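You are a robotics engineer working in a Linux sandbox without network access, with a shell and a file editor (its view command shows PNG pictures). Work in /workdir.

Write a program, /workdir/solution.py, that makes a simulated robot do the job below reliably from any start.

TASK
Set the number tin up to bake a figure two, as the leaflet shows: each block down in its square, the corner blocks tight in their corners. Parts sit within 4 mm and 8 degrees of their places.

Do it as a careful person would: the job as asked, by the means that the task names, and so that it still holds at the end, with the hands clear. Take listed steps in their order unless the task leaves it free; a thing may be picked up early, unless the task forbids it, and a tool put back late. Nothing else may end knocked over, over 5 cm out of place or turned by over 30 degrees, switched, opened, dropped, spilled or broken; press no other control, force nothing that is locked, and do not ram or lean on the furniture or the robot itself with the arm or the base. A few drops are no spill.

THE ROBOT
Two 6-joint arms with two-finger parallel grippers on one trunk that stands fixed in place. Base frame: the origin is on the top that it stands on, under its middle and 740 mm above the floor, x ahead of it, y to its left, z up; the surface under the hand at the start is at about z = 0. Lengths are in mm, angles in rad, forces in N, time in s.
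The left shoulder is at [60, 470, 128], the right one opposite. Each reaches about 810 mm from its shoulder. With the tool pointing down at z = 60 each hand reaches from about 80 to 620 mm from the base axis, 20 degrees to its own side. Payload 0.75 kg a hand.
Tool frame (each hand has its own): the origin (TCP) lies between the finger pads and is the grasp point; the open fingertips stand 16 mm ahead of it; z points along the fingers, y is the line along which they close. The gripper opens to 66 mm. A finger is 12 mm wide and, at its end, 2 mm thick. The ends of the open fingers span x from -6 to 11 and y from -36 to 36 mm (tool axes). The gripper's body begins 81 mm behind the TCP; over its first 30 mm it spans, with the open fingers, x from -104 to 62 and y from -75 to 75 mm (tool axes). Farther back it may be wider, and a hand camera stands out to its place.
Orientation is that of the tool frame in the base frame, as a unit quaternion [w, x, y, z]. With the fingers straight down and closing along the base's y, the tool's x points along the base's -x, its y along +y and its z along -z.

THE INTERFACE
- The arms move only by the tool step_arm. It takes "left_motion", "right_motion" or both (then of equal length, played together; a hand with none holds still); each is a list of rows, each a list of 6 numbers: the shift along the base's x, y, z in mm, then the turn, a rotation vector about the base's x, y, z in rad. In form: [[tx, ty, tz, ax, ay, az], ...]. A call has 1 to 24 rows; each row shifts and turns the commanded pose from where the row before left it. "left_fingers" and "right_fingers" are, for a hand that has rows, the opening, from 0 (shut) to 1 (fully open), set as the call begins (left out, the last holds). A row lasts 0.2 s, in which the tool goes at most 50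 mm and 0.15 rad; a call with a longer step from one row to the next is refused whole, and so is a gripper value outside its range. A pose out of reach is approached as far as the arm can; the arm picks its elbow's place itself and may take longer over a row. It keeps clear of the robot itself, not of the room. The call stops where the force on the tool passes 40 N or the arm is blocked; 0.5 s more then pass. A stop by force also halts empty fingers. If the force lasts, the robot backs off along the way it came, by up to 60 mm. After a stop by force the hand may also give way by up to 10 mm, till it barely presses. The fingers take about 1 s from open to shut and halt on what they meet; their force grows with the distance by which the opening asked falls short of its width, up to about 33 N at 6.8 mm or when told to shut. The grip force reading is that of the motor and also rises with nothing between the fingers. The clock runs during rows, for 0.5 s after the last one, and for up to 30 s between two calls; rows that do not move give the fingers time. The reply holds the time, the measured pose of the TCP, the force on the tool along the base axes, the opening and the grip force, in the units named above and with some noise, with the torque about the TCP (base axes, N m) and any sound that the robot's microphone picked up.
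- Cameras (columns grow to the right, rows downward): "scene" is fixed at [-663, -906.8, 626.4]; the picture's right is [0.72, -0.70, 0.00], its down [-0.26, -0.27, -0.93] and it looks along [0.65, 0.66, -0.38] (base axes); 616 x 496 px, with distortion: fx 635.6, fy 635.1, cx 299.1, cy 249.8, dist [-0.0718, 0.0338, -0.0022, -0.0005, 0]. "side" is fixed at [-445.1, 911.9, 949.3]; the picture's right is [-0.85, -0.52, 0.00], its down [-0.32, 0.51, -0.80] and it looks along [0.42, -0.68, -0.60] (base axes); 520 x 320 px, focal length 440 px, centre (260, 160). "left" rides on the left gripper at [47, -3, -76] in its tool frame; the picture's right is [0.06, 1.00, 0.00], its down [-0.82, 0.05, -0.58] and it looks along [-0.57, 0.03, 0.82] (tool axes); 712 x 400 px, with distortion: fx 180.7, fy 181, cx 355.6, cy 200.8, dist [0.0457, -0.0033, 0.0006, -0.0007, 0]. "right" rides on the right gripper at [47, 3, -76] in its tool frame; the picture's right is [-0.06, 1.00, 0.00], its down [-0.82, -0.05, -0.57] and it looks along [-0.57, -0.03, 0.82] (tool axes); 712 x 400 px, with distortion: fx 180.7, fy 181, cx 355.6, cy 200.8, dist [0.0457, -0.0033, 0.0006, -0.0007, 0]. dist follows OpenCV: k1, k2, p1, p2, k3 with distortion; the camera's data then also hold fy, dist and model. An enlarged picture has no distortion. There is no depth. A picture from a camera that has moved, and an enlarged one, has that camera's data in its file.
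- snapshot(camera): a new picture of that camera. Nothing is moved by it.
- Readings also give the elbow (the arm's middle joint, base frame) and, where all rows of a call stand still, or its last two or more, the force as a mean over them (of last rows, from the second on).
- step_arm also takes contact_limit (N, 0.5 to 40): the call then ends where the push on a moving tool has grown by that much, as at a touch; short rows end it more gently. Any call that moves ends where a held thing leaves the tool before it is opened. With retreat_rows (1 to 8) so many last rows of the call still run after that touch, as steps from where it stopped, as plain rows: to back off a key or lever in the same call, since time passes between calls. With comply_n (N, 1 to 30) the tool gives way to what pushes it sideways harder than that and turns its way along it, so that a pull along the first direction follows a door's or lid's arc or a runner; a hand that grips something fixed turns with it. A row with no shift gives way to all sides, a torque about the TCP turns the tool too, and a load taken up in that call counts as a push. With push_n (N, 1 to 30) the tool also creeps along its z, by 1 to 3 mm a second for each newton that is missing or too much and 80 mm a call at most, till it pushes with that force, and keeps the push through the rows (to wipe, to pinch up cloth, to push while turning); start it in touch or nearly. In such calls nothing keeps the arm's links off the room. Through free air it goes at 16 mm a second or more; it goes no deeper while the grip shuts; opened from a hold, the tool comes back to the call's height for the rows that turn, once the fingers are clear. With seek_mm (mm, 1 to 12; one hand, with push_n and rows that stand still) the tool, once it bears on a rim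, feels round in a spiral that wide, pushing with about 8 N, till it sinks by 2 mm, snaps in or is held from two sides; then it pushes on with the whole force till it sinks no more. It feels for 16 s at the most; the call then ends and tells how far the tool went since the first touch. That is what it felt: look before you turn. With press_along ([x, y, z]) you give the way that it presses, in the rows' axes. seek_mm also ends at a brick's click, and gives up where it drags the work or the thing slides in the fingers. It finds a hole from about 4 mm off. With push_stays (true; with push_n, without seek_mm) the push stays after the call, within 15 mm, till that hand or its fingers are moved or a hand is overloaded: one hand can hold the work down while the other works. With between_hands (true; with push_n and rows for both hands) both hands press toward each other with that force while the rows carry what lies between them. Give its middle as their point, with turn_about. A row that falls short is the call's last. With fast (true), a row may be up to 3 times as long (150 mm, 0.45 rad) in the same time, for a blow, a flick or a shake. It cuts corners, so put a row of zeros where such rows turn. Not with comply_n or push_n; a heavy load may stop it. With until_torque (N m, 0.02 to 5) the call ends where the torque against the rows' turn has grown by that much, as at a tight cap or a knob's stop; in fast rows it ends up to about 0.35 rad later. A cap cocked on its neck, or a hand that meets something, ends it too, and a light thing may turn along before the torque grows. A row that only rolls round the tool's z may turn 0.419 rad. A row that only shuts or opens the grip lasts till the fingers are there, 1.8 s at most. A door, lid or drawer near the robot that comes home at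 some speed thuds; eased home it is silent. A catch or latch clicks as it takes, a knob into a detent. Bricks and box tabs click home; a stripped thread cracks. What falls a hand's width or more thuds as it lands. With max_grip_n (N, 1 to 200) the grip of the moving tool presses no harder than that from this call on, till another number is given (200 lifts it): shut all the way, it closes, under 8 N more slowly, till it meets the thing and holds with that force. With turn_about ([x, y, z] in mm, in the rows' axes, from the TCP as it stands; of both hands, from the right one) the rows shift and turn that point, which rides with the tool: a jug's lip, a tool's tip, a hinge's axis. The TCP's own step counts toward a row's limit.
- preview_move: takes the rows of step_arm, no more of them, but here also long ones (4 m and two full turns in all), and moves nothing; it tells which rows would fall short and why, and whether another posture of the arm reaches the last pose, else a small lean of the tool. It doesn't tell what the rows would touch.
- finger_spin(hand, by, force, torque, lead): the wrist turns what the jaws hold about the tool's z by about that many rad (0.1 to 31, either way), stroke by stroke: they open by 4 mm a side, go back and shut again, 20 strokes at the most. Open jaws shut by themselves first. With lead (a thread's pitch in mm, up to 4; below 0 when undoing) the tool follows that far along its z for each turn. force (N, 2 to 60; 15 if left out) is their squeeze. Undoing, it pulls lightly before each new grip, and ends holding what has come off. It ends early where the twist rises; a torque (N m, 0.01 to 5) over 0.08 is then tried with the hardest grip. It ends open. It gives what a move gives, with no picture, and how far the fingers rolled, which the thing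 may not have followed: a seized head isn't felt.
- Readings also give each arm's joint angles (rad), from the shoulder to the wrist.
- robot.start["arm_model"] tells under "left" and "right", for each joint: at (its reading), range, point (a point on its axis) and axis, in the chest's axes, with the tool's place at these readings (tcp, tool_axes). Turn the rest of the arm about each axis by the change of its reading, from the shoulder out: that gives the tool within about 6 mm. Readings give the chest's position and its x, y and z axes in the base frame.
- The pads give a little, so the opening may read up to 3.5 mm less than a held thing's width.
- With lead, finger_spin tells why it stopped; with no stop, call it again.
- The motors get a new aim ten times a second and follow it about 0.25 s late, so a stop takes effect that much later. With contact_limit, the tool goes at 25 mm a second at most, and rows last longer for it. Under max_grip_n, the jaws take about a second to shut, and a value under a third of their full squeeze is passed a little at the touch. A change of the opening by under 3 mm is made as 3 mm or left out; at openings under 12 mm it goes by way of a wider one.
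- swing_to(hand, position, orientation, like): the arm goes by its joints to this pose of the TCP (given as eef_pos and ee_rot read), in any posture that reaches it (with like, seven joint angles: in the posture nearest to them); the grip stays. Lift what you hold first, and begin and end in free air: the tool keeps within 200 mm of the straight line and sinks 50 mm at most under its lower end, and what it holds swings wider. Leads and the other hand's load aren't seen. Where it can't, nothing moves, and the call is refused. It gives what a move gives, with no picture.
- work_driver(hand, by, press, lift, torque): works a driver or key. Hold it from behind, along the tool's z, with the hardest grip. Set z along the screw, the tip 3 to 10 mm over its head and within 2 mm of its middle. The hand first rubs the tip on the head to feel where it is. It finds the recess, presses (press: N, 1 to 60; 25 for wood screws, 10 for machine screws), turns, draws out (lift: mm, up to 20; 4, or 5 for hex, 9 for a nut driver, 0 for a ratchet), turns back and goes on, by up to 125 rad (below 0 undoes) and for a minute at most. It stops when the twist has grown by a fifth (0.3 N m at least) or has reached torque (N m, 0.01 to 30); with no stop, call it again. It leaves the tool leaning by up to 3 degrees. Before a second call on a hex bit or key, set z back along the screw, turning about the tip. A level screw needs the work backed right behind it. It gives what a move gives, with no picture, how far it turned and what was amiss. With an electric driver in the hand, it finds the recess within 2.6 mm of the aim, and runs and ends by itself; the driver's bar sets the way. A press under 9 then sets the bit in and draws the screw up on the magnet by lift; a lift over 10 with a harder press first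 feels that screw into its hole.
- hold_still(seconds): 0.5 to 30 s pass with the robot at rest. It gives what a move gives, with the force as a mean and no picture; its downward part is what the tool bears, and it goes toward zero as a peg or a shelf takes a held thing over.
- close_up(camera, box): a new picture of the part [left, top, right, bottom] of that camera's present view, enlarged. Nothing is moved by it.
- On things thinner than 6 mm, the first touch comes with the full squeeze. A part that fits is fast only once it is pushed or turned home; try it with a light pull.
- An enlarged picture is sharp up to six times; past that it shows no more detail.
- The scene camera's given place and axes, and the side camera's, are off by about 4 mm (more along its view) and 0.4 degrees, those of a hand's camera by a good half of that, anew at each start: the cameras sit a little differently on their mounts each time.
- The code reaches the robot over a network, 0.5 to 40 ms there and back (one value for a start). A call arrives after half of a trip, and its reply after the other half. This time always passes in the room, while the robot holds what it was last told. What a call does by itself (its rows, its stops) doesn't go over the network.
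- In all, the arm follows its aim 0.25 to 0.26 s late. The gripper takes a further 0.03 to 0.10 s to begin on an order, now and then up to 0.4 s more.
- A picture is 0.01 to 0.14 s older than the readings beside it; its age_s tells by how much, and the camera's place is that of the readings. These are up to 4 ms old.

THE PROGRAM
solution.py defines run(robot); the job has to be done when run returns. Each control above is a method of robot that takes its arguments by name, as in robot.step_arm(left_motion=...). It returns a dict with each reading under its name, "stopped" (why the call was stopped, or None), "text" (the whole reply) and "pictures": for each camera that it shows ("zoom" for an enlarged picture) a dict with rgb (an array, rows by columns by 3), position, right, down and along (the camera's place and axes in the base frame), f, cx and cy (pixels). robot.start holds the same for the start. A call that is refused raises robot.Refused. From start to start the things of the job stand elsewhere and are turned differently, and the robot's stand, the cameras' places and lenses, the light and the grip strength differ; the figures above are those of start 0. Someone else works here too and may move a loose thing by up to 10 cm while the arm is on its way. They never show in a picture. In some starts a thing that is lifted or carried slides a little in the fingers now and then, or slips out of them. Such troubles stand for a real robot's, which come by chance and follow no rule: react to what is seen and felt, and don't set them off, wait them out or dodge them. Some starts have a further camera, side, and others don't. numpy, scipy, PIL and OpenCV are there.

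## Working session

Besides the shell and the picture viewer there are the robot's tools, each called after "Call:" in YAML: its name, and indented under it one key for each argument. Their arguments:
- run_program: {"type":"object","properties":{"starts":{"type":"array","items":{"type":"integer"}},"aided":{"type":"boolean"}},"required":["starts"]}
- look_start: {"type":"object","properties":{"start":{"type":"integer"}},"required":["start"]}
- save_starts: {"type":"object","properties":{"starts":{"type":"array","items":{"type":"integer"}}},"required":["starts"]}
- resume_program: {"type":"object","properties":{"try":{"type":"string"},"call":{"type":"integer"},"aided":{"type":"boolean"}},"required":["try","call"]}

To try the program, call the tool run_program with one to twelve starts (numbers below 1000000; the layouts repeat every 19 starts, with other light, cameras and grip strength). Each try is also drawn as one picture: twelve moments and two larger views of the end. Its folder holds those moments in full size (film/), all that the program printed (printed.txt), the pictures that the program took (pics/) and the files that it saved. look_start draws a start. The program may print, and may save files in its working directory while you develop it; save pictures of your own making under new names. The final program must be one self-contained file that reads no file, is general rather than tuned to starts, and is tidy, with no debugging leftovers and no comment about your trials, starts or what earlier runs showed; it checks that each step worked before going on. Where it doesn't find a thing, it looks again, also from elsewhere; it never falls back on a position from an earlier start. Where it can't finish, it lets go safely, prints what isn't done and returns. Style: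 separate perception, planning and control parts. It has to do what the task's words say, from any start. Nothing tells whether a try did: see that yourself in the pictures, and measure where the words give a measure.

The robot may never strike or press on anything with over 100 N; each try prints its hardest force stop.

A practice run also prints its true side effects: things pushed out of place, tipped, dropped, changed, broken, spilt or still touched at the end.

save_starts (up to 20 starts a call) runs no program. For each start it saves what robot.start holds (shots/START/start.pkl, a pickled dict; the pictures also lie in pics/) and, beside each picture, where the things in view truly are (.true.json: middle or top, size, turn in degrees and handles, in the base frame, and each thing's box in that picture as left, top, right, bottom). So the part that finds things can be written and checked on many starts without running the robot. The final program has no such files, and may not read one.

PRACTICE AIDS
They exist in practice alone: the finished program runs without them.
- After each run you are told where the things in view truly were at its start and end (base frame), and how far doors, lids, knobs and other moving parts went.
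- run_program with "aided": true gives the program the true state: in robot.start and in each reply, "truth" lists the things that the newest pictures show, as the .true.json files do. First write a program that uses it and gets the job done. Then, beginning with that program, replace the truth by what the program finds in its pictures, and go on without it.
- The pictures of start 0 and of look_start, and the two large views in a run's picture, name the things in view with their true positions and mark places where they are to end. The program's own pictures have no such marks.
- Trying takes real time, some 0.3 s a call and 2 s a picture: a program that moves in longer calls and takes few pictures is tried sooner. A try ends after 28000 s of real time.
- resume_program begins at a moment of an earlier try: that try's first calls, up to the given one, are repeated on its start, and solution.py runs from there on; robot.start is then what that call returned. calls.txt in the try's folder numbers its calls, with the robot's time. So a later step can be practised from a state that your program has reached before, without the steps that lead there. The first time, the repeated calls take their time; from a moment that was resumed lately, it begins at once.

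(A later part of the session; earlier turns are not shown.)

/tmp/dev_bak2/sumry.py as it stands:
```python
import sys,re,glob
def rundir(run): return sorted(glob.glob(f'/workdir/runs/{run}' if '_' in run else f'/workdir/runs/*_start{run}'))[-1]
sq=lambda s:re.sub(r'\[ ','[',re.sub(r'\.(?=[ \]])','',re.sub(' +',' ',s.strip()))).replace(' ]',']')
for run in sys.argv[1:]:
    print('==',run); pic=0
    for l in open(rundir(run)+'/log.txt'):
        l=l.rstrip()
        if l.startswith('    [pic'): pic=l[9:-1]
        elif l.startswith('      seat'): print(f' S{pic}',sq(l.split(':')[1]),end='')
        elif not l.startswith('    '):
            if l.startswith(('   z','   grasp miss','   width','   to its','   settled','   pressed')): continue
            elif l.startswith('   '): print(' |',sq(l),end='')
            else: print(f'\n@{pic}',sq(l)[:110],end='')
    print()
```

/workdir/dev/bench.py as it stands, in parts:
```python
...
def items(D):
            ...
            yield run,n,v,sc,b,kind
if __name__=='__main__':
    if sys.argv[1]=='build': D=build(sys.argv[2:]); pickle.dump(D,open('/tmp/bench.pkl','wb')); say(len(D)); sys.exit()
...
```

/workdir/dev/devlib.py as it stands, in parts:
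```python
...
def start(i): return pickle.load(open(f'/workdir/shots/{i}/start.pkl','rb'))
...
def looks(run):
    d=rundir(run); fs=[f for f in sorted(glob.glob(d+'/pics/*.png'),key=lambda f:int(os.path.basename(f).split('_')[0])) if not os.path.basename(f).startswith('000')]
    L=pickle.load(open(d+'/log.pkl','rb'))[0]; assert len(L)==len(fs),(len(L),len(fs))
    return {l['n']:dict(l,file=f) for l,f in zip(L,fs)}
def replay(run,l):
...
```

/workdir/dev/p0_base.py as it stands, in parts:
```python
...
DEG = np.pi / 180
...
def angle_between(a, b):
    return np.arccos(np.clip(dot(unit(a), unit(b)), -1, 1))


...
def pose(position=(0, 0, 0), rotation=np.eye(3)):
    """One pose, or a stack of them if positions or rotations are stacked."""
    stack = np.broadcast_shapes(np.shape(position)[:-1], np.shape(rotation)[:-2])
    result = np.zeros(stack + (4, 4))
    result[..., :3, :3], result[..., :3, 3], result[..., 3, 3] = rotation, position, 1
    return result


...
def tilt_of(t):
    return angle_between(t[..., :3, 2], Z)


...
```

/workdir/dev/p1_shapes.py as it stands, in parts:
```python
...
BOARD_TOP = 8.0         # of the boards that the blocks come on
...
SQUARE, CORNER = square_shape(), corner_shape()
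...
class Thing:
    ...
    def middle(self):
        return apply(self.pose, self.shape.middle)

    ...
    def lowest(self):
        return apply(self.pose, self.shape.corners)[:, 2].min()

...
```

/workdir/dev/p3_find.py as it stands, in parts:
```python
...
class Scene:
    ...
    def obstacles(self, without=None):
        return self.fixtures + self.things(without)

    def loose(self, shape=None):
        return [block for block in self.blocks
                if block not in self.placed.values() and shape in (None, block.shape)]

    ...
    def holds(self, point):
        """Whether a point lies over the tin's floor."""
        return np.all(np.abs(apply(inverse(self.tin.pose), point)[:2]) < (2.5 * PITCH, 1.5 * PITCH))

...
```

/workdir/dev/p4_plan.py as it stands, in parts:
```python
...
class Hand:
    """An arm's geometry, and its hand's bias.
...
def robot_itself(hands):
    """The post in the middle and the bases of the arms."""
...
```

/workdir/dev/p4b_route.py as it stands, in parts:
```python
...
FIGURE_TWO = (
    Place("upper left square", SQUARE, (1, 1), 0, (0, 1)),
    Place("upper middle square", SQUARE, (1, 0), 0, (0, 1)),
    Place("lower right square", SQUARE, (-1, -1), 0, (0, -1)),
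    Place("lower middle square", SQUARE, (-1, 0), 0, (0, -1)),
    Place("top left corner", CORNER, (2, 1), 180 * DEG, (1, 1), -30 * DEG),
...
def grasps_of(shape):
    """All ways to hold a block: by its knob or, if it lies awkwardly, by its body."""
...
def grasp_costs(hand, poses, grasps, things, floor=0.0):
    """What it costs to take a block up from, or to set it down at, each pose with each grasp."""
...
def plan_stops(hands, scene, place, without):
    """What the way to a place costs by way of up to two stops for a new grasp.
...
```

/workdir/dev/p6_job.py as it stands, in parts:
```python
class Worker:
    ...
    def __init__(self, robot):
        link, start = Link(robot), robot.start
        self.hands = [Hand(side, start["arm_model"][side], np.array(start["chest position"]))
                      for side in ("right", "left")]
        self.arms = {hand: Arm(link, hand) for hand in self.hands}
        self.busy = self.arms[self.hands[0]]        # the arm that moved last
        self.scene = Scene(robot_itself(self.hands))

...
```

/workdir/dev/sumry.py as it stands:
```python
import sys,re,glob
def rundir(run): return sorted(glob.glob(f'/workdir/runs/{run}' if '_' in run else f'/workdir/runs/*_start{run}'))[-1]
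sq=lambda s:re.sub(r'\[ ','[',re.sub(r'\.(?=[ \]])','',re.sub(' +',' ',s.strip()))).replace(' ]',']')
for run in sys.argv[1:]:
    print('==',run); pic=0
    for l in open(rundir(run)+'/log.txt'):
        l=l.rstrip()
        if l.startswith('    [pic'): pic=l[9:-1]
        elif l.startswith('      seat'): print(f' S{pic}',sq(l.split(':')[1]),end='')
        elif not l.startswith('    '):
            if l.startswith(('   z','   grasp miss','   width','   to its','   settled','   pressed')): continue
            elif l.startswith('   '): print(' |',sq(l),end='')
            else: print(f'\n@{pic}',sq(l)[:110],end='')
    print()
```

Call:
run_program:
  starts: [0,1,2,5,6,9,14,8,10,11]
  aided: true

```text
start 0: the program ran to its end; ended at 632 s after 412 calls; force stops 0; side effects: none; picture: runs/014_start0/film.png
truly, at the start (base frame, mm): number tin middle [273.0, 36.0, 25.0], turned -88.0 degrees; square tin block middle [285.0, 339.0, 41.0], turned -168.0 degrees; square tin block middle [167.0, 225.0, 37.0], turned 2.0 degrees; square tin block middle [369.0, 359.0, 41.0], turned 12.0 degrees; square tin block middle [261.0, 237.0, 41.0], turned 22.0 degrees; corner tin block middle [296.0, -211.0, 41.0], turned 158.0 degrees; corner tin block middle [23.0, -262.0, 33.0], turned -135.0 degrees; corner tin block middle [360.0, -81.0, 4.0], turned 12.0 degrees; corner tin block middle [400.0, -296.0, 41.0], turned -25.0 degrees; corner block board middle [336.0, -215.0, 4.0], turned -91.0 degrees; square block board middle [282.0, 263.0, 4.0], turned -88.0 degrees; number tin leaflet middle [550.0, 4.0, 133.0], turned -90.0 degrees
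truly, at the end (base frame, mm): number tin middle [273.0, 36.0, 25.0], turned -88.0 degrees; square tin block middle [223.0, -18.0, 37.0], turned -178.0 degrees; square tin block middle [220.0, 35.0, 37.0], turned -88.0 degrees; square tin block middle [323.0, 90.0, 37.0], turned 93.0 degrees; square tin block middle [325.0, 37.0, 37.0], turned -179.0 degrees; corner tin block middle [376.0, 90.0, 37.0], turned -179.0 degrees; corner tin block middle [379.0, -11.0, 37.0], turned 92.0 degrees; corner tin block middle [360.0, -81.0, 4.0], turned 12.0 degrees; corner tin block middle [270.0, 88.0, 37.0], turned -180.0 degrees; square block board middle [282.0, 263.0, 4.0], turned -88.0 degrees; corner block board middle [336.0, -215.0, 4.0], turned -91.0 degrees
Trying again: the corner is no longer where it was.
Trying again: no hand can take the corner block.
Trying again: no hand can take the corner block.
Trying again: no hand can take the corner block.
Trying again: no hand can take the corner block.
Trying again: no hand can take the corner block.
Trying again: no hand can take the corner block.
Trying again: the corner is no longer where it was.
Trying again: no hand can take the corner block.
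Not done: middle right corner
calls 412 looks 143 real s 1122

start 1: the program ran to its end; ended at 601 s after 463 calls; force stops 0; side effects: none; picture: runs/014_start1/film.png
truly, at the start (base frame, mm): number tin middle [281.0, 73.0, 25.0], turned 84.0 degrees; square tin block middle [217.0, 396.0, 39.0], turned 40.0 degrees; square tin block middle [282.0, 257.0, 41.0], turned -97.0 degrees; square tin block middle [321.0, 362.0, 41.0], turned 103.0 degrees; square tin block middle [355.0, 281.0, 41.0], turned 6.0 degrees; corner tin block middle [224.0, -106.0, 38.0], turned -146.0 degrees; corner tin block middle [133.0, -275.0, 33.0], turned 163.0 degrees; corner tin block middle [430.0, -145.0, 41.0], turned 82.0 degrees; corner tin block middle [429.0, -296.0, 25.0], turned -19.0 degrees; square block board middle [330.0, 305.0, 4.0], turned -90.0 degrees; number tin leaflet middle [599.0, 128.0, 133.0], turned -92.0 degrees; corner block board middle [350.0, -153.0, 4.0], turned -81.0 degrees
truly, at the end (base frame, mm): number tin middle [281.0, 73.0, 25.0], turned 84.0 degrees; square tin block middle [229.0, 79.0, 37.0], turned 84.0 degrees; square tin block middle [338.0, 120.0, 37.0], turned -95.0 degrees; square tin block middle [224.0, 27.0, 37.0], turned 85.0 degrees; square tin block middle [332.0, 68.0, 37.0], turned 173.0 degrees; corner tin block middle [390.0, 114.0, 37.0], turned 174.0 degrees; corner tin block middle [287.0, 124.0, 37.0], turned 174.0 degrees; corner tin block middle [379.0, 10.0, 37.0], turned 84.0 degrees; corner tin block middle [275.0, 22.0, 37.0], turned -5.0 degrees; square block board middle [330.0, 305.0, 4.0], turned -90.0 degrees; corner block board middle [350.0, -153.0, 4.0],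 turned -81.0 degrees
Trying again: the corner is no longer where it was.
Trying again: the tin is not where it was.
calls 463 looks 160 real s 1082

start 2: the program ran to its end; ended at 788 s after 452 calls; force stops 0; side effects: none; picture: runs/014_start2/film.png
truly, at the start (base frame, mm): number tin middle [257.0, 63.0, 25.0], turned -93.0 degrees; square tin block middle [229.0, 398.0, 41.0], turned -126.0 degrees; square tin block middle [196.0, 241.0, 41.0], turned -69.0 degrees; square tin block middle [339.0, 414.0, 41.0], turned 115.0 degrees; square tin block middle [313.0, 225.0, 41.0], turned 71.0 degrees; corner tin block middle [287.0, -116.0, 41.0], turned 51.0 degrees; corner tin block middle [212.0, -243.0, 41.0], turned 172.0 degrees; corner tin block middle [412.0, -105.0, 0.0], turned -72.0 degrees; corner tin block middle [351.0, -267.0, 41.0], turned -111.0 degrees; square block board middle [282.0, 321.0, 4.0], turned -88.0 degrees; number tin leaflet middle [557.0, 86.0, 133.0], turned -90.0 degrees; corner block board middle [274.0, -169.0, 4.0], turned -85.0 degrees
truly, at the end (base frame, mm): number tin middle [257.0, 63.0, 25.0], turned -93.0 degrees; square tin block middle [205.0, 66.0, 37.0], turned -92.0 degrees; square tin block middle [310.0, 112.0, 37.0], turned -93.0 degrees; square tin block middle [203.0, 14.0, 37.0], turned 87.0 degrees; square tin block middle [309.0, 60.0, 37.0], turned 87.0 degrees; corner tin block middle [259.0, 116.0, 37.0], turned 177.0 degrees; corner tin block middle [357.0, 5.0, 37.0], turned 87.0 degrees; corner tin block middle [412.0, -105.0, 0.0], turned -72.0 degrees; corner tin block middle [364.0, 110.0, 37.0], turned 177.0 degrees; square block board middle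 [282.0, 321.0, 4.0], turned -88.0 degrees; corner block board middle [274.0, -169.0, 4.0], turned -85.0 degrees
Trying again: the corner is no longer where it was.
Trying again: the corner has moved.
Trying again: no hand can take the corner block.
Trying again: the corner has moved.
Trying again: no hand can take the corner block.
Trying again: the corner has moved.
Trying again: no hand can take the corner block.
Trying again: no hand can take the corner block.
Trying again: no hand can take the corner block.
Trying again: no hand can take the corner block.
Trying again: no hand can take the corner block.
Trying again: the corner is no longer where it was.
Trying again: the corner is no longer where it was.
Not done: middle right corner
calls 452 looks 158 real s 1356

start 5: the program ran to its end; ended at 747 s after 506 calls; force stops 0; side effects: none; picture: runs/014_start5/film.png
truly, at the start (base frame, mm): number tin middle [273.0, 38.0, 25.0], turned 88.0 degrees; square tin block middle [269.0, 345.0, 41.0], turned 44.0 degrees; square tin block middle [177.0, 184.0, 41.0], turned 61.0 degrees; square tin block middle [396.0, 277.0, 38.0], turned -85.0 degrees; square tin block middle [387.0, 185.0, 39.0], turned -158.0 degrees; corner tin block middle [282.0, -96.0, 41.0], turned -21.0 degrees; corner tin block middle [153.0, -329.0, 0.0], turned 119.0 degrees; corner tin block middle [423.0, -152.0, 27.0], turned 159.0 degrees; corner tin block middle [351.0, -215.0, 41.0], turned 20.0 degrees; corner block board middle [279.0, -199.0, 4.0], turned -88.0 degrees; square block board middle [279.0, 252.0, 4.0], turned -92.0 degrees; number tin leaflet middle [539.0, 16.0, 133.0], turned -86.0 degrees
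truly, at the end (base frame, mm): number tin middle [272.0, 40.0, 25.0], turned 89.0 degrees; square tin block middle [325.0, 91.0, 37.0], turned -2.0 degrees; square tin block middle [323.0, 39.0, 37.0], turned -91.0 degrees; square tin block middle [218.0, -11.0, 37.0], turned -92.0 degrees; square tin block middle [220.0, 42.0, 37.0], turned 89.0 degrees; corner tin block middle [377.0, 89.0, 37.0], turned 177.0 degrees; corner tin block middle [153.0, -329.0, 0.0], turned 119.0 degrees; corner tin block middle [273.0, 91.0, 37.0], turned 179.0 degrees; corner tin block middle [375.0, -14.0, 37.0], turned 89.0 degrees; square block board middle [279.0, 252.0, 4.0], turned -92.0 degrees; corner block board middle [279.0, -199.0, 4.0], turned -88.0 degrees
Trying again: the upper left square does not sit right.
Trying again: the square is no longer where it was.
Trying again: the corner is no longer where it was.
Trying again: no hand can take the corner block.
Trying again: the corner is no longer where it was.
Trying again: no hand can take the corner block.
Trying again: no hand can take the corner block.
Trying again: no hand can take the corner block.
Trying again: the corner is no longer where it was.
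Trying again: no hand can take the corner block.
Trying again: no hand can take the corner block.
Not done: middle right corner
calls 506 looks 170 real s 1261

start 6: the program ran to its end; ended at 620 s after 435 calls; force stops 0; side effects: none; picture: runs/014_start6/film.png
truly, at the start (base frame, mm): number tin middle [201.0, -17.0, 25.0], turned -88.0 degrees; square tin block middle [199.0, 315.0, 41.0], turned 4.0 degrees; square tin block middle [138.0, 154.0, 41.0], turned -61.0 degrees; square tin block middle [304.0, 235.0, 41.0], turned 39.0 degrees; square tin block middle [266.0, 137.0, 41.0], turned -106.0 degrees; corner tin block middle [182.0, -207.0, 41.0], turned -90.0 degrees; corner tin block middle [203.0, -398.0, 25.0], turned 19.0 degrees; corner tin block middle [275.0, -181.0, 41.0], turned -39.0 degrees; corner tin block middle [351.0, -330.0, 37.0], turned 0.0 degrees; number tin leaflet middle [476.0, -39.0, 133.0], turned -96.0 degrees; square block board middle [236.0, 218.0, 4.0], turned -92.0 degrees; corner block board middle [230.0, -255.0, 4.0], turned -90.0 degrees
truly, at the end (base frame, mm): number tin middle [200.0, -17.0, 25.0], turned -88.0 degrees; square tin block middle [150.0, -71.0, 37.0], turned 3.0 degrees; square tin block middle [250.0, 37.0, 37.0], turned 3.0 degrees; square tin block middle [148.0, -19.0, 37.0], turned -179.0 degrees; square tin block middle [253.0, -16.0, 37.0], turned -87.0 degrees; corner tin block middle [301.0, 39.0, 37.0], turned -178.0 degrees; corner tin block middle [201.0, -69.0, 37.0], turned 2.0 degrees; corner tin block middle [307.0, -64.0, 37.0], turned 92.0 degrees; corner tin block middle [199.0, 34.0, 37.0], turned -178.0 degrees; corner block board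 middle [230.0, -255.0, 4.0], turned -90.0 degrees; square block board middle [236.0, 218.0, 4.0], turned -92.0 degrees
Trying again: the fingers missed the square.
Trying again: the corner is no longer where it was.
Trying again: the corner is no longer where it was.
Trying again: the corner is no longer where it was.
calls 435 looks 147 real s 1110

start 9: the program ran to its end; ended at 675 s after 462 calls; force stops 0; side effects: none; picture: runs/014_start9/film.png
truly, at the start (base frame, mm): number tin middle [306.0, 28.0, 25.0], turned -93.0 degrees; square tin block middle [300.0, 329.0, 41.0], turned -88.0 degrees; square tin block middle [257.0, 238.0, 41.0], turned -84.0 degrees; square tin block middle [423.0, 291.0, 41.0], turned 77.0 degrees; square tin block middle [371.0, 217.0, 41.0], turned -94.0 degrees; corner tin block middle [201.0, -91.0, 25.0], turned -118.0 degrees; corner tin block middle [232.0, -328.0, 33.0], turned -66.0 degrees; corner tin block middle [317.0, -209.0, 41.0], turned -102.0 degrees; corner tin block middle [402.0, -289.0, 41.0], turned -16.0 degrees; corner block board middle [324.0, -207.0, 4.0], turned -110.0 degrees; square block board middle [326.0, 268.0, 4.0], turned -94.0 degrees; number tin leaflet middle [576.0, -22.0, 133.0], turned -89.0 degrees
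truly, at the end (base frame, mm): number tin middle [306.0, 28.0, 25.0], turned -93.0 degrees; square tin block middle [357.0, 25.0, 37.0], turned 87.0 degrees; square tin block middle [255.0, 31.0, 37.0], turned -93.0 degrees; square tin block middle [252.0, -21.0, 37.0], turned -2.0 degrees; square tin block middle [360.0, 77.0, 37.0], turned 89.0 degrees; corner tin block middle [303.0, -22.0, 37.0], turned -2.0 degrees; corner tin block middle [409.0, -29.0, 37.0], turned 87.0 degrees; corner tin block middle [414.0, 76.0, 37.0], turned 177.0 degrees; corner tin block middle [309.0, 78.0, 38.0], turned 178.0 degrees; square block board middle [326.0, 268.0, 4.0], turned -94.0 degrees; corner block board middle [324.0, -207.0, 4.0], turned -110.0 degrees
Trying again: the fingers missed the corner.
Trying again: the top right corner does not sit right.
Trying again: no hand can take the corner block.
Trying again: a move was stopped: stopped in row 8 (right hand): the held thing left the tool; the commanded pose is now the measured one.
calls 462 looks 155 real s 1158

start 14: the program ran to its end; ended at 762 s after 438 calls; force stops 0; side effects: none; picture: runs/014_start14/film.png
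truly, at the start (base frame, mm): number tin middle [301.0, 26.0, 25.0], turned -86.0 degrees; square tin block middle [307.0, 298.0, 41.0], turned -16.0 degrees; square tin block middle [241.0, 210.0, 41.0], turned -52.0 degrees; square tin block middle [439.0, 324.0, 38.0], turned 160.0 degrees; square tin block middle [433.0, 199.0, 39.0], turned 104.0 degrees; corner tin block middle [285.0, -192.0, 41.0], turned -13.0 degrees; corner tin block middle [198.0, -353.0, 0.0], turned 149.0 degrees; corner tin block middle [475.0, -138.0, 25.0], turned 138.0 degrees; corner tin block middle [378.0, -253.0, 41.0], turned -175.0 degrees; square block board middle [323.0, 247.0, 4.0], turned -90.0 degrees; corner block board middle [330.0, -205.0, 4.0], turned -90.0 degrees; number tin leaflet middle [592.0, 58.0, 133.0], turned -88.0 degrees
truly, at the end (base frame, mm): number tin middle [301.0, 26.0, 25.0], turned -86.0 degrees; square tin block middle [354.0, 29.0, 37.0], turned -176.0 degrees; square tin block middle [350.0, 81.0, 37.0], turned 93.0 degrees; square tin block middle [252.0, -30.0, 37.0], turned 94.0 degrees; square tin block middle [250.0, 23.0, 37.0], turned -87.0 degrees; corner tin block middle [409.0, -19.0, 37.0], turned 94.0 degrees; corner tin block middle [198.0, -353.0, 0.0], turned 149.0 degrees; corner tin block middle [299.0, 79.0, 37.0], turned -176.0 degrees; corner tin block middle [402.0, 85.0, 37.0], turned -176.0 degrees; square block board middle [323.0, 247.0, 4.0], turned -90.0 degrees; corner block board middle [330.0, -205.0, 4.0], turned -90.0 degrees
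Trying again: the top right corner does not sit right.
Trying again: no hand can take the corner block.
Trying again: no hand can take the corner block.
Trying again: no hand can take the corner block.
Trying again: no hand can take the corner block.
Trying again: no hand can take the corner block.
Trying again: the corner is no longer where it was.
Trying again: no hand can take the corner block.
Trying again: the corner is no longer where it was.
Not done: middle right corner
calls 438 looks 151 real s 1388

start 8: the program ran to its end; ended at 501 s after 390 calls; force stops 0; side effects: none; picture: runs/014_start8/film.png
truly, at the start (base frame, mm): number tin middle [202.0, 28.0, 25.0], turned -96.0 degrees; square tin block middle [136.0, 343.0, 41.0], turned 74.0 degrees; square tin block middle [113.0, 208.0, 38.0], turned 108.0 degrees; square tin block middle [265.0, 329.0, 41.0], turned 154.0 degrees; square tin block middle [261.0, 209.0, 41.0], turned -90.0 degrees; corner tin block middle [169.0, -188.0, 41.0], turned 130.0 degrees; corner tin block middle [188.0, -282.0, 41.0], turned 108.0 degrees; corner tin block middle [343.0, -192.0, 41.0], turned -117.0 degrees; corner tin block middle [269.0, -145.0, 41.0], turned -60.0 degrees; number tin leaflet middle [503.0, 40.0, 133.0], turned -90.0 degrees; square block board middle [230.0, 255.0, 4.0], turned -90.0 degrees; corner block board middle [241.0, -197.0, 4.0], turned -87.0 degrees
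truly, at the end (base frame, mm): number tin middle [202.0, 28.0, 25.0], turned -96.0 degrees; square tin block middle [144.0, -19.0, 37.0], turned -6.0 degrees; square tin block middle [150.0, 34.0, 37.0], turned 83.0 degrees; square tin block middle [255.0, 22.0, 37.0], turned -97.0 degrees; square tin block middle [260.0, 74.0, 37.0], turned 85.0 degrees; corner tin block middle [312.0, 67.0, 37.0], turned 174.0 degrees; corner tin block middle [301.0, -35.0, 37.0], turned 84.0 degrees; corner tin block middle [207.0, 80.0, 37.0], turned 175.0 degrees; corner tin block middle [196.0, -23.0, 37.0], turned -6.0 degrees; square block board middle [230.0, 255.0, 4.0], turned -90.0 degrees; corner block board middle [241.0, -197.0, 4.0], turned -87.0 degrees
Trying again: the square is no longer where it was.
Trying again: the block does not get over its place.
calls 390 looks 137 real s 944

start 10: the program ran to its end; ended at 708 s after 532 calls; force stops 0; side effects: none; picture: runs/014_start10/film.png
truly, at the start (base frame, mm): number tin middle [325.0, 75.0, 25.0], turned -90.0 degrees; square tin block middle [228.0, 398.0, 39.0], turned -139.0 degrees; square tin block middle [267.0, 233.0, 41.0], turned 166.0 degrees; square tin block middle [397.0, 394.0, 41.0], turned -108.0 degrees; square tin block middle [409.0, 204.0, 38.0], turned -100.0 degrees; corner tin block middle [287.0, -118.0, 41.0], turned -100.0 degrees; corner tin block middle [208.0, -305.0, 33.0], turned -104.0 degrees; corner tin block middle [435.0, -64.0, 41.0], turned -43.0 degrees; corner tin block middle [410.0, -164.0, 41.0], turned -57.0 degrees; corner block board middle [330.0, -155.0, 4.0], turned -90.0 degrees; square block board middle [345.0,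 315.0, 4.0], turned -88.0 degrees; number tin leaflet middle [600.0, 111.0, 133.0], turned -89.0 degrees
truly, at the end (base frame, mm): number tin middle [325.0, 76.0, 25.0], turned -90.0 degrees; square tin block middle [272.0, 76.0, 38.0], turned 91.0 degrees; square tin block middle [377.0, 128.0, 37.0], turned 179.0 degrees; square tin block middle [377.0, 75.0, 37.0], turned 0.0 degrees; square tin block middle [273.0, 24.0, 37.0], turned -90.0 degrees; corner tin block middle [325.0, 129.0, 37.0], turned -180.0 degrees; corner tin block middle [326.0, 23.0, 37.0], turned 1.0 degrees; corner tin block middle [429.0, 127.0, 37.0], turned 179.0 degrees; corner tin block middle [428.0, 23.0, 37.0], turned 90.0 degrees; square block board middle [345.0, 315.0, 4.0], turned -88.0 degrees; corner block board middle [330.0, -155.0, 4.0], turned -90.0 degrees
Trying again: a move was stopped: stopped in row 8 (left hand): the held thing left the tool; the commanded pose is now the measured one.
Trying again: a move was stopped: stopped in row 8 (left hand): the held thing left the tool; the commanded pose is now the measured one.
Trying again: the upper left square does not sit right.
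Trying again: the fingers missed the square.
Trying again: the square is no longer where it was.
Trying again: a move was stopped: stopped in row 5 (right hand): the held thing left the tool; the commanded pose is now the measured one.
calls 532 looks 180 real s 1271

start 11: the program ran to its end; ended at 552 s after 408 calls; force stops 0; side effects: none; picture: runs/014_start11/film.png
truly, at the start (base frame, mm): number tin middle [251.0, 77.0, 25.0], turned -90.0 degrees; square tin block middle [232.0, 353.0, 41.0], turned -86.0 degrees; square tin block middle [193.0, 257.0, 41.0], turned 31.0 degrees; square tin block middle [389.0, 401.0, 40.0], turned 37.0 degrees; square tin block middle [315.0, 230.0, 41.0], turned -23.0 degrees; corner tin block middle [248.0, -131.0, 41.0], turned 27.0 degrees; corner tin block middle [164.0, -284.0, 37.0], turned 63.0 degrees; corner tin block middle [353.0, -71.0, 41.0], turned -135.0 degrees; corner tin block middle [395.0, -235.0, 37.0], turned 6.0 degrees; corner block board middle [275.0, -175.0, 4.0], turned -90.0 degrees; number tin leaflet middle [533.0, 88.0, 133.0], turned -94.0 degrees; square block board middle [280.0, 305.0, 4.0], turned -90.0 degrees
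truly, at the end (base frame, mm): number tin middle [250.0, 77.0, 25.0], turned -90.0 degrees; square tin block middle [302.0, 130.0, 37.0], turned 91.0 degrees; square tin block middle [199.0, 78.0, 37.0], turned 1.0 degrees; square tin block middle [199.0, 26.0, 37.0], turned -90.0 degrees; square tin block middle [302.0, 77.0, 37.0], turned 0.0 degrees; corner tin block middle [356.0, 26.0, 37.0], turned 90.0 degrees; corner tin block middle [251.0, 130.0, 37.0], turned -180.0 degrees; corner tin block middle [354.0, 131.0, 37.0], turned -180.0 degrees; corner tin block middle [251.0, 27.0, 37.0], turned -1.0 degrees; square block board middle [280.0, 305.0, 4.0], turned -90.0 degrees; corner block board middle [275.0, -175.0, 4.0], turned -90.0 degrees
Trying again: the square has moved.
Trying again: the corner is no longer where it was.
Trying again: a move was stopped: stopped in row 6 (right hand): the held thing left the tool; the commanded pose is now the measured one.
calls 408 looks 141 real s 997
```

```bash
cd /workdir/dev; for s in 0 2 5 14; do python sumry.py $s | grep -E "middle right|Trying" | cut -c1-130 | tail -12; done; grep -h "new corner" ../runs/014_start{0,2,5,14}/log.txt | sort | uniq -c | sort -k4 | head -60 | tr -s ' ' | tr '\n' ';'
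```

```text
@382 Trying again: no hand can take the corner block. S384 [-0.4 -0 -0.1] [0 -0.1 1.2] S384 [-0.2 -0.1 -0.2] [0.2 -0.3 0.4] S384 [
@386 middle right corner: right cost inf width 15.0 tilt 60 from [377 -74 16] leaning 94
@386 Trying again: no hand can take the corner block. S388 [-0.4 0 -0.2] [0 -0.1 1.2] S388 [-0.2 -0.1 -0.2] [0.2 -0.3 0.1] S388 [0
@391 middle right corner: right cost inf width 15.0 tilt 60 from [369 -74 12] leaning 91
@391 Trying again: no hand can take the corner block. S394 [-0.4 0.1 -0.1] [0.1 -0.1 1.2] S394 [-0.2 -0 -0.2] [0.2 -0.3 0.1] S394 
@399 middle right corner: right cost inf width 15.0 tilt 60 from [372 -89 14] leaning 92
@399 Trying again: no hand can take the corner block. S402 [-0.4 -0 -0.1] [0 -0.1 1.2] S402 [-0.2 -0.2 -0.2] [0.1 -0.3 0.4] S402 [
@405 middle right corner: left cost 4.2 width 15.0 tilt 0 from [379 104 35] leaning 12
@409 Trying again: the corner is no longer where it was. S411 [-0.6 -0 -0.2] [-0.1 -0.1 1.2] S411 [-0.2 -0.2 -0.1] [0 -0.4 -0.5] S
@411 middle right corner: right cost inf width 15.0 tilt 60 from [368 -88 16] leaning 92
@411 Trying again: no hand can take the corner block.
@411 Not done: middle right corner
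@426 Trying again: no hand can take the corner block.
@428 middle right corner: right cost inf width 15.0 tilt 60 from [405 -112 11] leaning 93
@428 Trying again: no hand can take the corner block.
@430 middle right corner: right cost inf width 15.0 tilt 60 from [402 -115 6] leaning 94
@430 Trying again: no hand can take the corner block.
@432 middle right corner: right cost inf width 15.0 tilt 60 from [402 -118 5] leaning 94
@432 Trying again: no hand can take the corner block.
@438 middle right corner: right cost 19.5 width 15.0 tilt 60 from [221 -541 40] leaning 95
@441 Trying again: the corner is no longer where it was.
@446 middle right corner: right cost 4.2 width 15.0 tilt 0 from [274 -557 84] leaning 14
@450 Trying again: the corner is no longer where it was.
@450 Not done: middle right corner
@488 Trying again: no hand can take the corner block.
@490 middle right corner: right cost inf width 15.0 tilt 60 from [164 -311 13] leaning 93
@490 Trying again: no hand can take the corner block.
@492 middle right corner: right cost inf width 15.0 tilt 60 from [175 -302 18] leaning 95
@492 Trying again: no hand can take the corner block.
@494 middle right corner: right cost 19.4 width 15.0 tilt 60 from [188 -297 22] leaning 95
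@499 Trying again: the corner is no longer where it was.
@502 middle right corner: right cost inf width 15.0 tilt 60 from [170 -366 14] leaning 91
@502 Trying again: no hand can take the corner block.
@504 middle right corner: right cost inf width 15.0 tilt 60 from [162 -358 12] leaning 91
@504 Trying again: no hand can take the corner block.
@504 Not done: middle right corner
@419 Trying again: no hand can take the corner block.
@421 middle right corner: right cost inf width 15.0 tilt 60 from [204 -348 13] leaning 91
@421 Trying again: no hand can take the corner block.
@423 middle right corner: right cost inf width 15.0 tilt 60 from [202 -349 13] leaning 91
@423 Trying again: no hand can take the corner block.
@425 middle right corner: right cost 3.1 width 15.0 tilt 0 from [534 -599 31] leaning 2
@428 Trying again: the corner is no longer where it was.
@430 middle right corner: right cost inf width 15.0 tilt 60 from [200 -349 14] leaning 91
@430 Trying again: no hand can take the corner block.
@434 middle right corner: right cost 3.1 width 15.0 tilt 0 from [363 -604 29] leaning 8
@437 Trying again: the corner is no longer where it was.
@437 Not done: middle right corner
 1 new corner [ 22. -245. 27.] tilt 2; 1 new corner [ 152. -622. 34.] tilt 16; 1 new corner [ 155. -338. 6.] tilt 91; 1 new corner [ 157. -310. 9.] tilt 92; 1 new corner [ 162. -358. 12.] tilt 91; 1 new corner [ 164. -311. 13.] tilt 93; 1 new corner [ 166. -354. 11.] tilt 92; 1 new corner [ 168. -323. 33.] tilt 16; 1 new corner [ 172. -356. 11.] tilt 92; 1 new corner [ 175. -302. 18.] tilt 95; 1 new corner [ 188. -297. 22.] tilt 95; 1 new corner [ 200. -349. 14.] tilt 91; 1 new corner [ 200. -351. 13.] tilt 90; 1 new corner [ 201. -355. 20.] tilt 89; 1 new corner [ 202. -349. 13.] tilt 91; 1 new corner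 [ 204. -348. 13.] tilt 91; 1 new corner [ 205. -347. 10.] tilt 91; 1 new corner [ 206. -347. 11.] tilt 91; 1 new corner [ 221. -541. 40.] tilt 95; 1 new corner [ 223. -235. 36.] tilt 1; 1 new corner [ 238. -129. 33.] tilt 0; 1 new corner [ 269. -113. 32.] tilt 1; 1 new corner [ 273. -200. 34.] tilt 1; 1 new corner [ 274. -557. 84.] tilt 14; 1 new corner [ 286. -127. 36.] tilt 0; 1 new corner [ 309. -213. 33.] tilt 0; 1 new corner [ 341. -236. 32.] tilt 0; 1 new corner [ 347. -260. 34.] tilt 1; 1 new corner [ 363. -604. 29.] tilt 8; 1 new corner [ 364. -236. 31.] tilt 1; 1 new corner [ 385. -306. 32.] tilt 0; 1 new corner [ 386. -242. 32.] tilt 0; 1 new corner [ 396. -138. 8.] tilt 94; 1 new corner [ 402. -115. 6.] tilt 94; 1 new corner [ 402. -118. 5.] tilt 94; 1 new corner [ 404. -111. 11.] tilt 91; 1 new corner [ 405. -111. 10.] tilt 90; 1 new corner [ 405. -111. 12.] tilt 92; 1 new corner [ 405. -112. 11.] tilt 93; 1 new corner [ 409. -112. 16.] tilt 91; 1 new corner [ 411. -117. 10.] tilt 91; 1 new corner [ 414. -158. 19.] tilt 88; 1 new corner [ 466. -128. 16.] tilt 91; 1 new corner [ 474. -578. 75.] tilt 12; 1 new corner [ 534. -599. 31.] tilt 2; 1 new corner [ 575. -559. 88.] tilt 44; 1 new corner [ 640. -601. 30.] tilt 5; 1 new corner [367. -96. 13.] tilt 95; 1 new corner [368. -88. 16.] tilt 92; 1 new corner [369. -74. 12.] tilt 91; 1 new corner [372. -89. 14.] tilt 92; 1 new corner [374. -75. 15.] tilt 93; 1 new corner [377. -74. 16.] tilt 94; 1 new corner [378. -77. 19.] tilt 92; 1 new corner [379. 104. 35.] tilt 12;
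```

View /workdir/runs/014_start2/film.png

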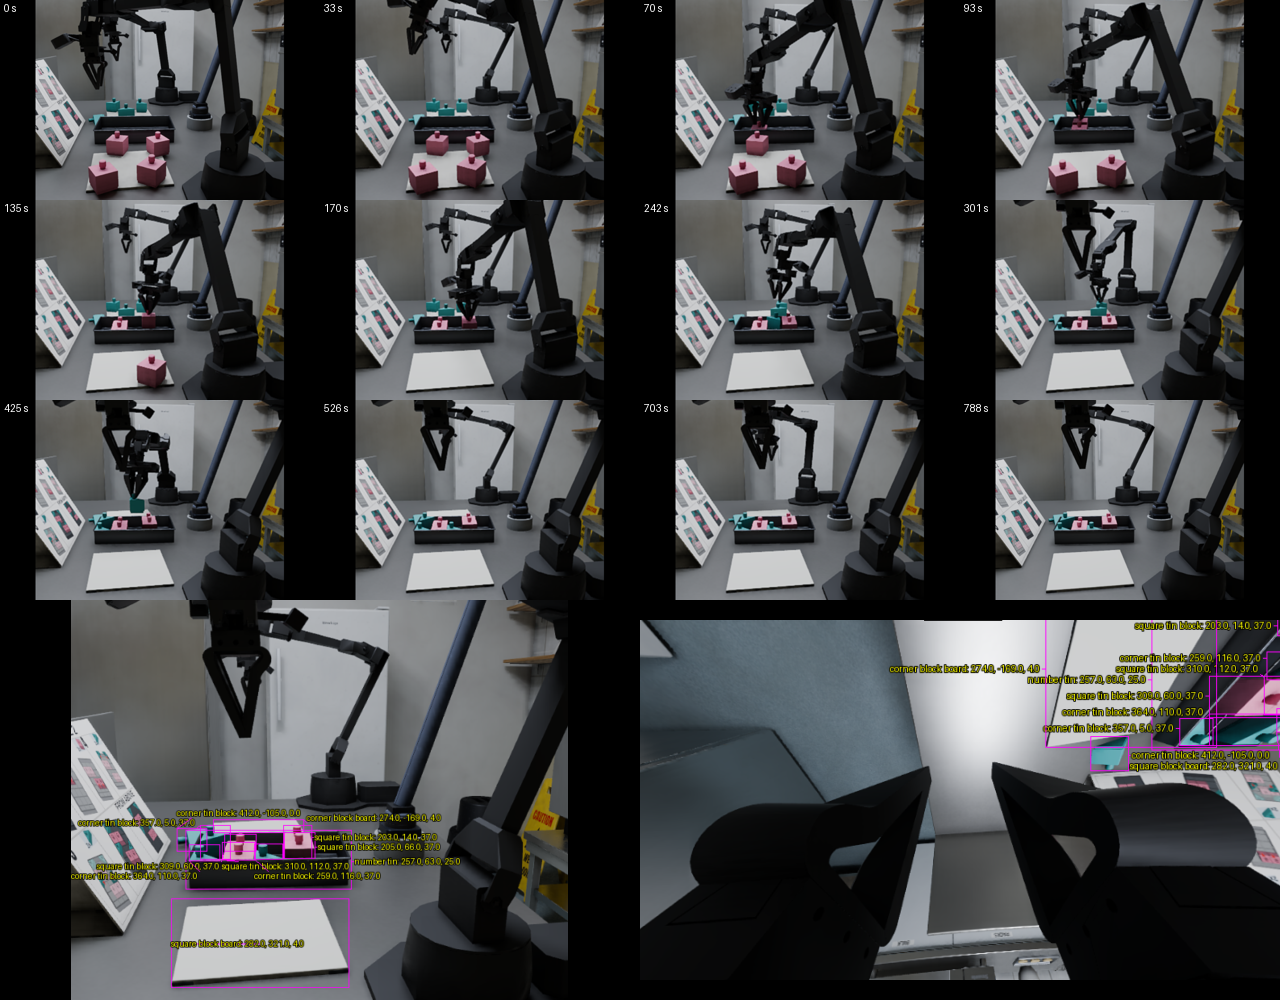

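```bash
cd /workdir/dev; cat t10b.py | head -40; cat > t24.py <<'E'
from devlib import *
def state(run,n):
    L=looks(run); ns=sorted(L); l=L[min(k for k in ns if k>n)]; v,sc,load=replay(run,l)
    st=start(int(run.split('start')[-1])%19); hands=[Hand(s,st['arm_model'][s],np.array(st['chest position'])) for s in('right','left')]
    for h in hands:
        l=[L[k] for k in ns if k<=n and L[k]['side']==h.side][-1]; h.bias.sag,h.bias.rise,h.bias.offset=l['bias']
    sc.fixtures=robot_itself(hands); return hands,sc,load
def lying(run):
    L=looks(run)
    for n,l in L.items():
        if sum(t[2] for t in l['things'])==7 and any(t[0]=='C' and not t[2] and tilt_of(t[1])>1.3 for t in l['things']): return n-1
if __name__=='__main__':
  for run in sys.argv[1:]:
    L=looks(run); hands,sc,load=state(run,lying(run) or [n for n,l in L.items() if any(t[0]=='C' and tilt_of(t[1])>1.3 for t in l['things'])][-1]-1)
    b=[b for b in sc.loose(CORNER) if tilt_of(b.pose)>1.3][0]; G=grasps_of(CORNER); place=FIGURE_TWO[-1]
    print(run,b.middle.round(),'axis',b.pose[:3,2].round(2),'lowest',b.lowest.round(1),'leaflet',sc.leaflet.pose[:3,3].round(),len(sc.placed))
    poses,rest,onward=plan_stops(hands,sc,place,b)
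    print(' stops',len(poses),'finite',np.isfinite(rest).sum(),'in tin',sum(sc.holds(p[:3,3]) for p in poses), np.unique(poses[~np.array([sc.holds(p[:3,3]) for p in poses])][:,:2,3].round(-2),axis=0).tolist())
    for h in hands:
        c=grasp_costs(h,b.pose[None],G,sc.obstacles(b),min(b.lowest,BOARD_TOP))[0]
        print(' ',h.side,'pickable',[(int(G.widths[i]),round(angle_between(G.tools[i,:3,2],-Z)/DEG),round(float(G.tools[i,2,0]),1),round(float(c[i]),1),round(float(onward[h][i]),1)) for i in np.flatnonzero(np.isfinite(c))][:14],'onward finite',np.isfinite(onward[h]).sum())
E
python t24.py 014_start0 014_start2 014_start5 014_start14
```

```text
from t10 import *
for st in map(int,sys.argv[1:]):
    hands,sc=world(st); out=[]
    for pl in FIGURE_TWO:
        t=time.time(); s=plan_start(hands,sc,sc.loose(pl.shape),pl); sc.blocks.remove(s.block)
        q=plan_delivery(hands,sc,s.hand,Thing(pl.shape,inverse(s.grasp.tools)),s.grasp.widths,pl)[1]
        az=np.arctan2(*(pl.pose@s.grasp.tools)[1::-1,0])/DEG
        out.append(f'{s.hand.side[0]} {s.cost:.1f} t{angle_between(s.grasp.tools[:3,2],-Z)/DEG:.0f} '+(f'a{az:.0f}' if q is None else str(sc.in_tin(q)[:3,3].round()))+f' {time.time()-t:.1f}s'); s.block.pose=sc.tin.pose@pl.pose; sc.placed[pl]=s.block; sc.blocks.append(s.block)
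    print(st,' | '.join(out))
    for h in hands[1:]: print([[plan_look(h,resting_pose(h),sc.tin.pose[:3,3]+a*X+b*h.outward,400*k,[sc.tin],285,-X) is not None for k in (1,.85,.7)] for a,b in ((230, 40), (190, 70), (150, 40), (190, 140))])
014_start0 [368. -88.  16.] axis [-0.32  0.95 -0.04] lowest -1.5 leaflet [465.   9.   1.] 7
 stops 196 finite 187 in tin 4 [[100.0, -200.0], [100.0, 200.0], [100.0, 300.0], [200.0, -200.0], [200.0, 200.0], [200.0, 300.0], [300.0, -200.0], [300.0, 200.0], [300.0, 300.0]]
  right pickable [(45, 90, -0.0, 3.6, inf), (45, 90, -0.0, 3.9, inf), (45, 90, -0.0, 3.7, inf), (45, 90, -0.0, 3.8, inf)] onward finite 285
  left pickable [] onward finite 285
014_start2 [ 409. -112.   16.] axis [ 0.96  0.29 -0.01] lowest -1.3 leaflet [456.  81.   4.] 7
 stops 194 finite 182 in tin 2 [[100.0, -200.0], [100.0, 200.0], [100.0, 300.0], [200.0, -200.0], [200.0, 200.0], [200.0, 300.0], [300.0, -200.0], [300.0, 200.0], [300.0, 300.0]]
  right pickable [(45, 90, 0.0, 2.5, 22.8), (45, 90, -0.0, 3.6, 23.0), (45, 90, -0.0, 4.6, 23.8), (45, 90, -0.0, 5.9, 25.2), (45, 90, 0.0, 3.2, 24.1), (45, 90, 0.0, 2.3, 23.1), (45, 90, -0.0, 8.1, 27.5), (45, 90, -0.0, 5.9, 25.3), (45, 90, -0.0, 4.6, 23.9), (45, 90, -0.0, 3.6, 23.0), (45, 90, -0.0, 2.5, 22.8), (45, 90, 0.0, 2.3, 23.0)] onward finite 285
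  left pickable [] onward finite 285
014_start5 [ 155. -338.    6.] axis [-0.91 -0.42 -0.01] lowest -6.9 leaflet [444.  11.   4.] 7
 stops 194 finite 184 in tin 2 [[100.0, -200.0], [200.0, -200.0], [200.0, 200.0], [300.0, -200.0], [300.0, 200.0], [300.0, 300.0], [300.0, 400.0], [400.0, 300.0], [400.0, 400.0]]
  right pickable [] onward finite 285
  left pickable [] onward finite 285
014_start14 [ 200. -349.   14.] axis [-0.5  -0.87 -0.02] lowest 1.8 leaflet [501.  60.   6.] 7
 stops 194 finite 186 in tin 2 [[100.0, -200.0], [100.0, 200.0], [100.0, 300.0], [200.0, -200.0], [200.0, 200.0], [200.0, 300.0], [300.0, -200.0], [300.0, 200.0], [300.0, 300.0]]
  right pickable [] onward finite 285
  left pickable [] onward finite 285
```

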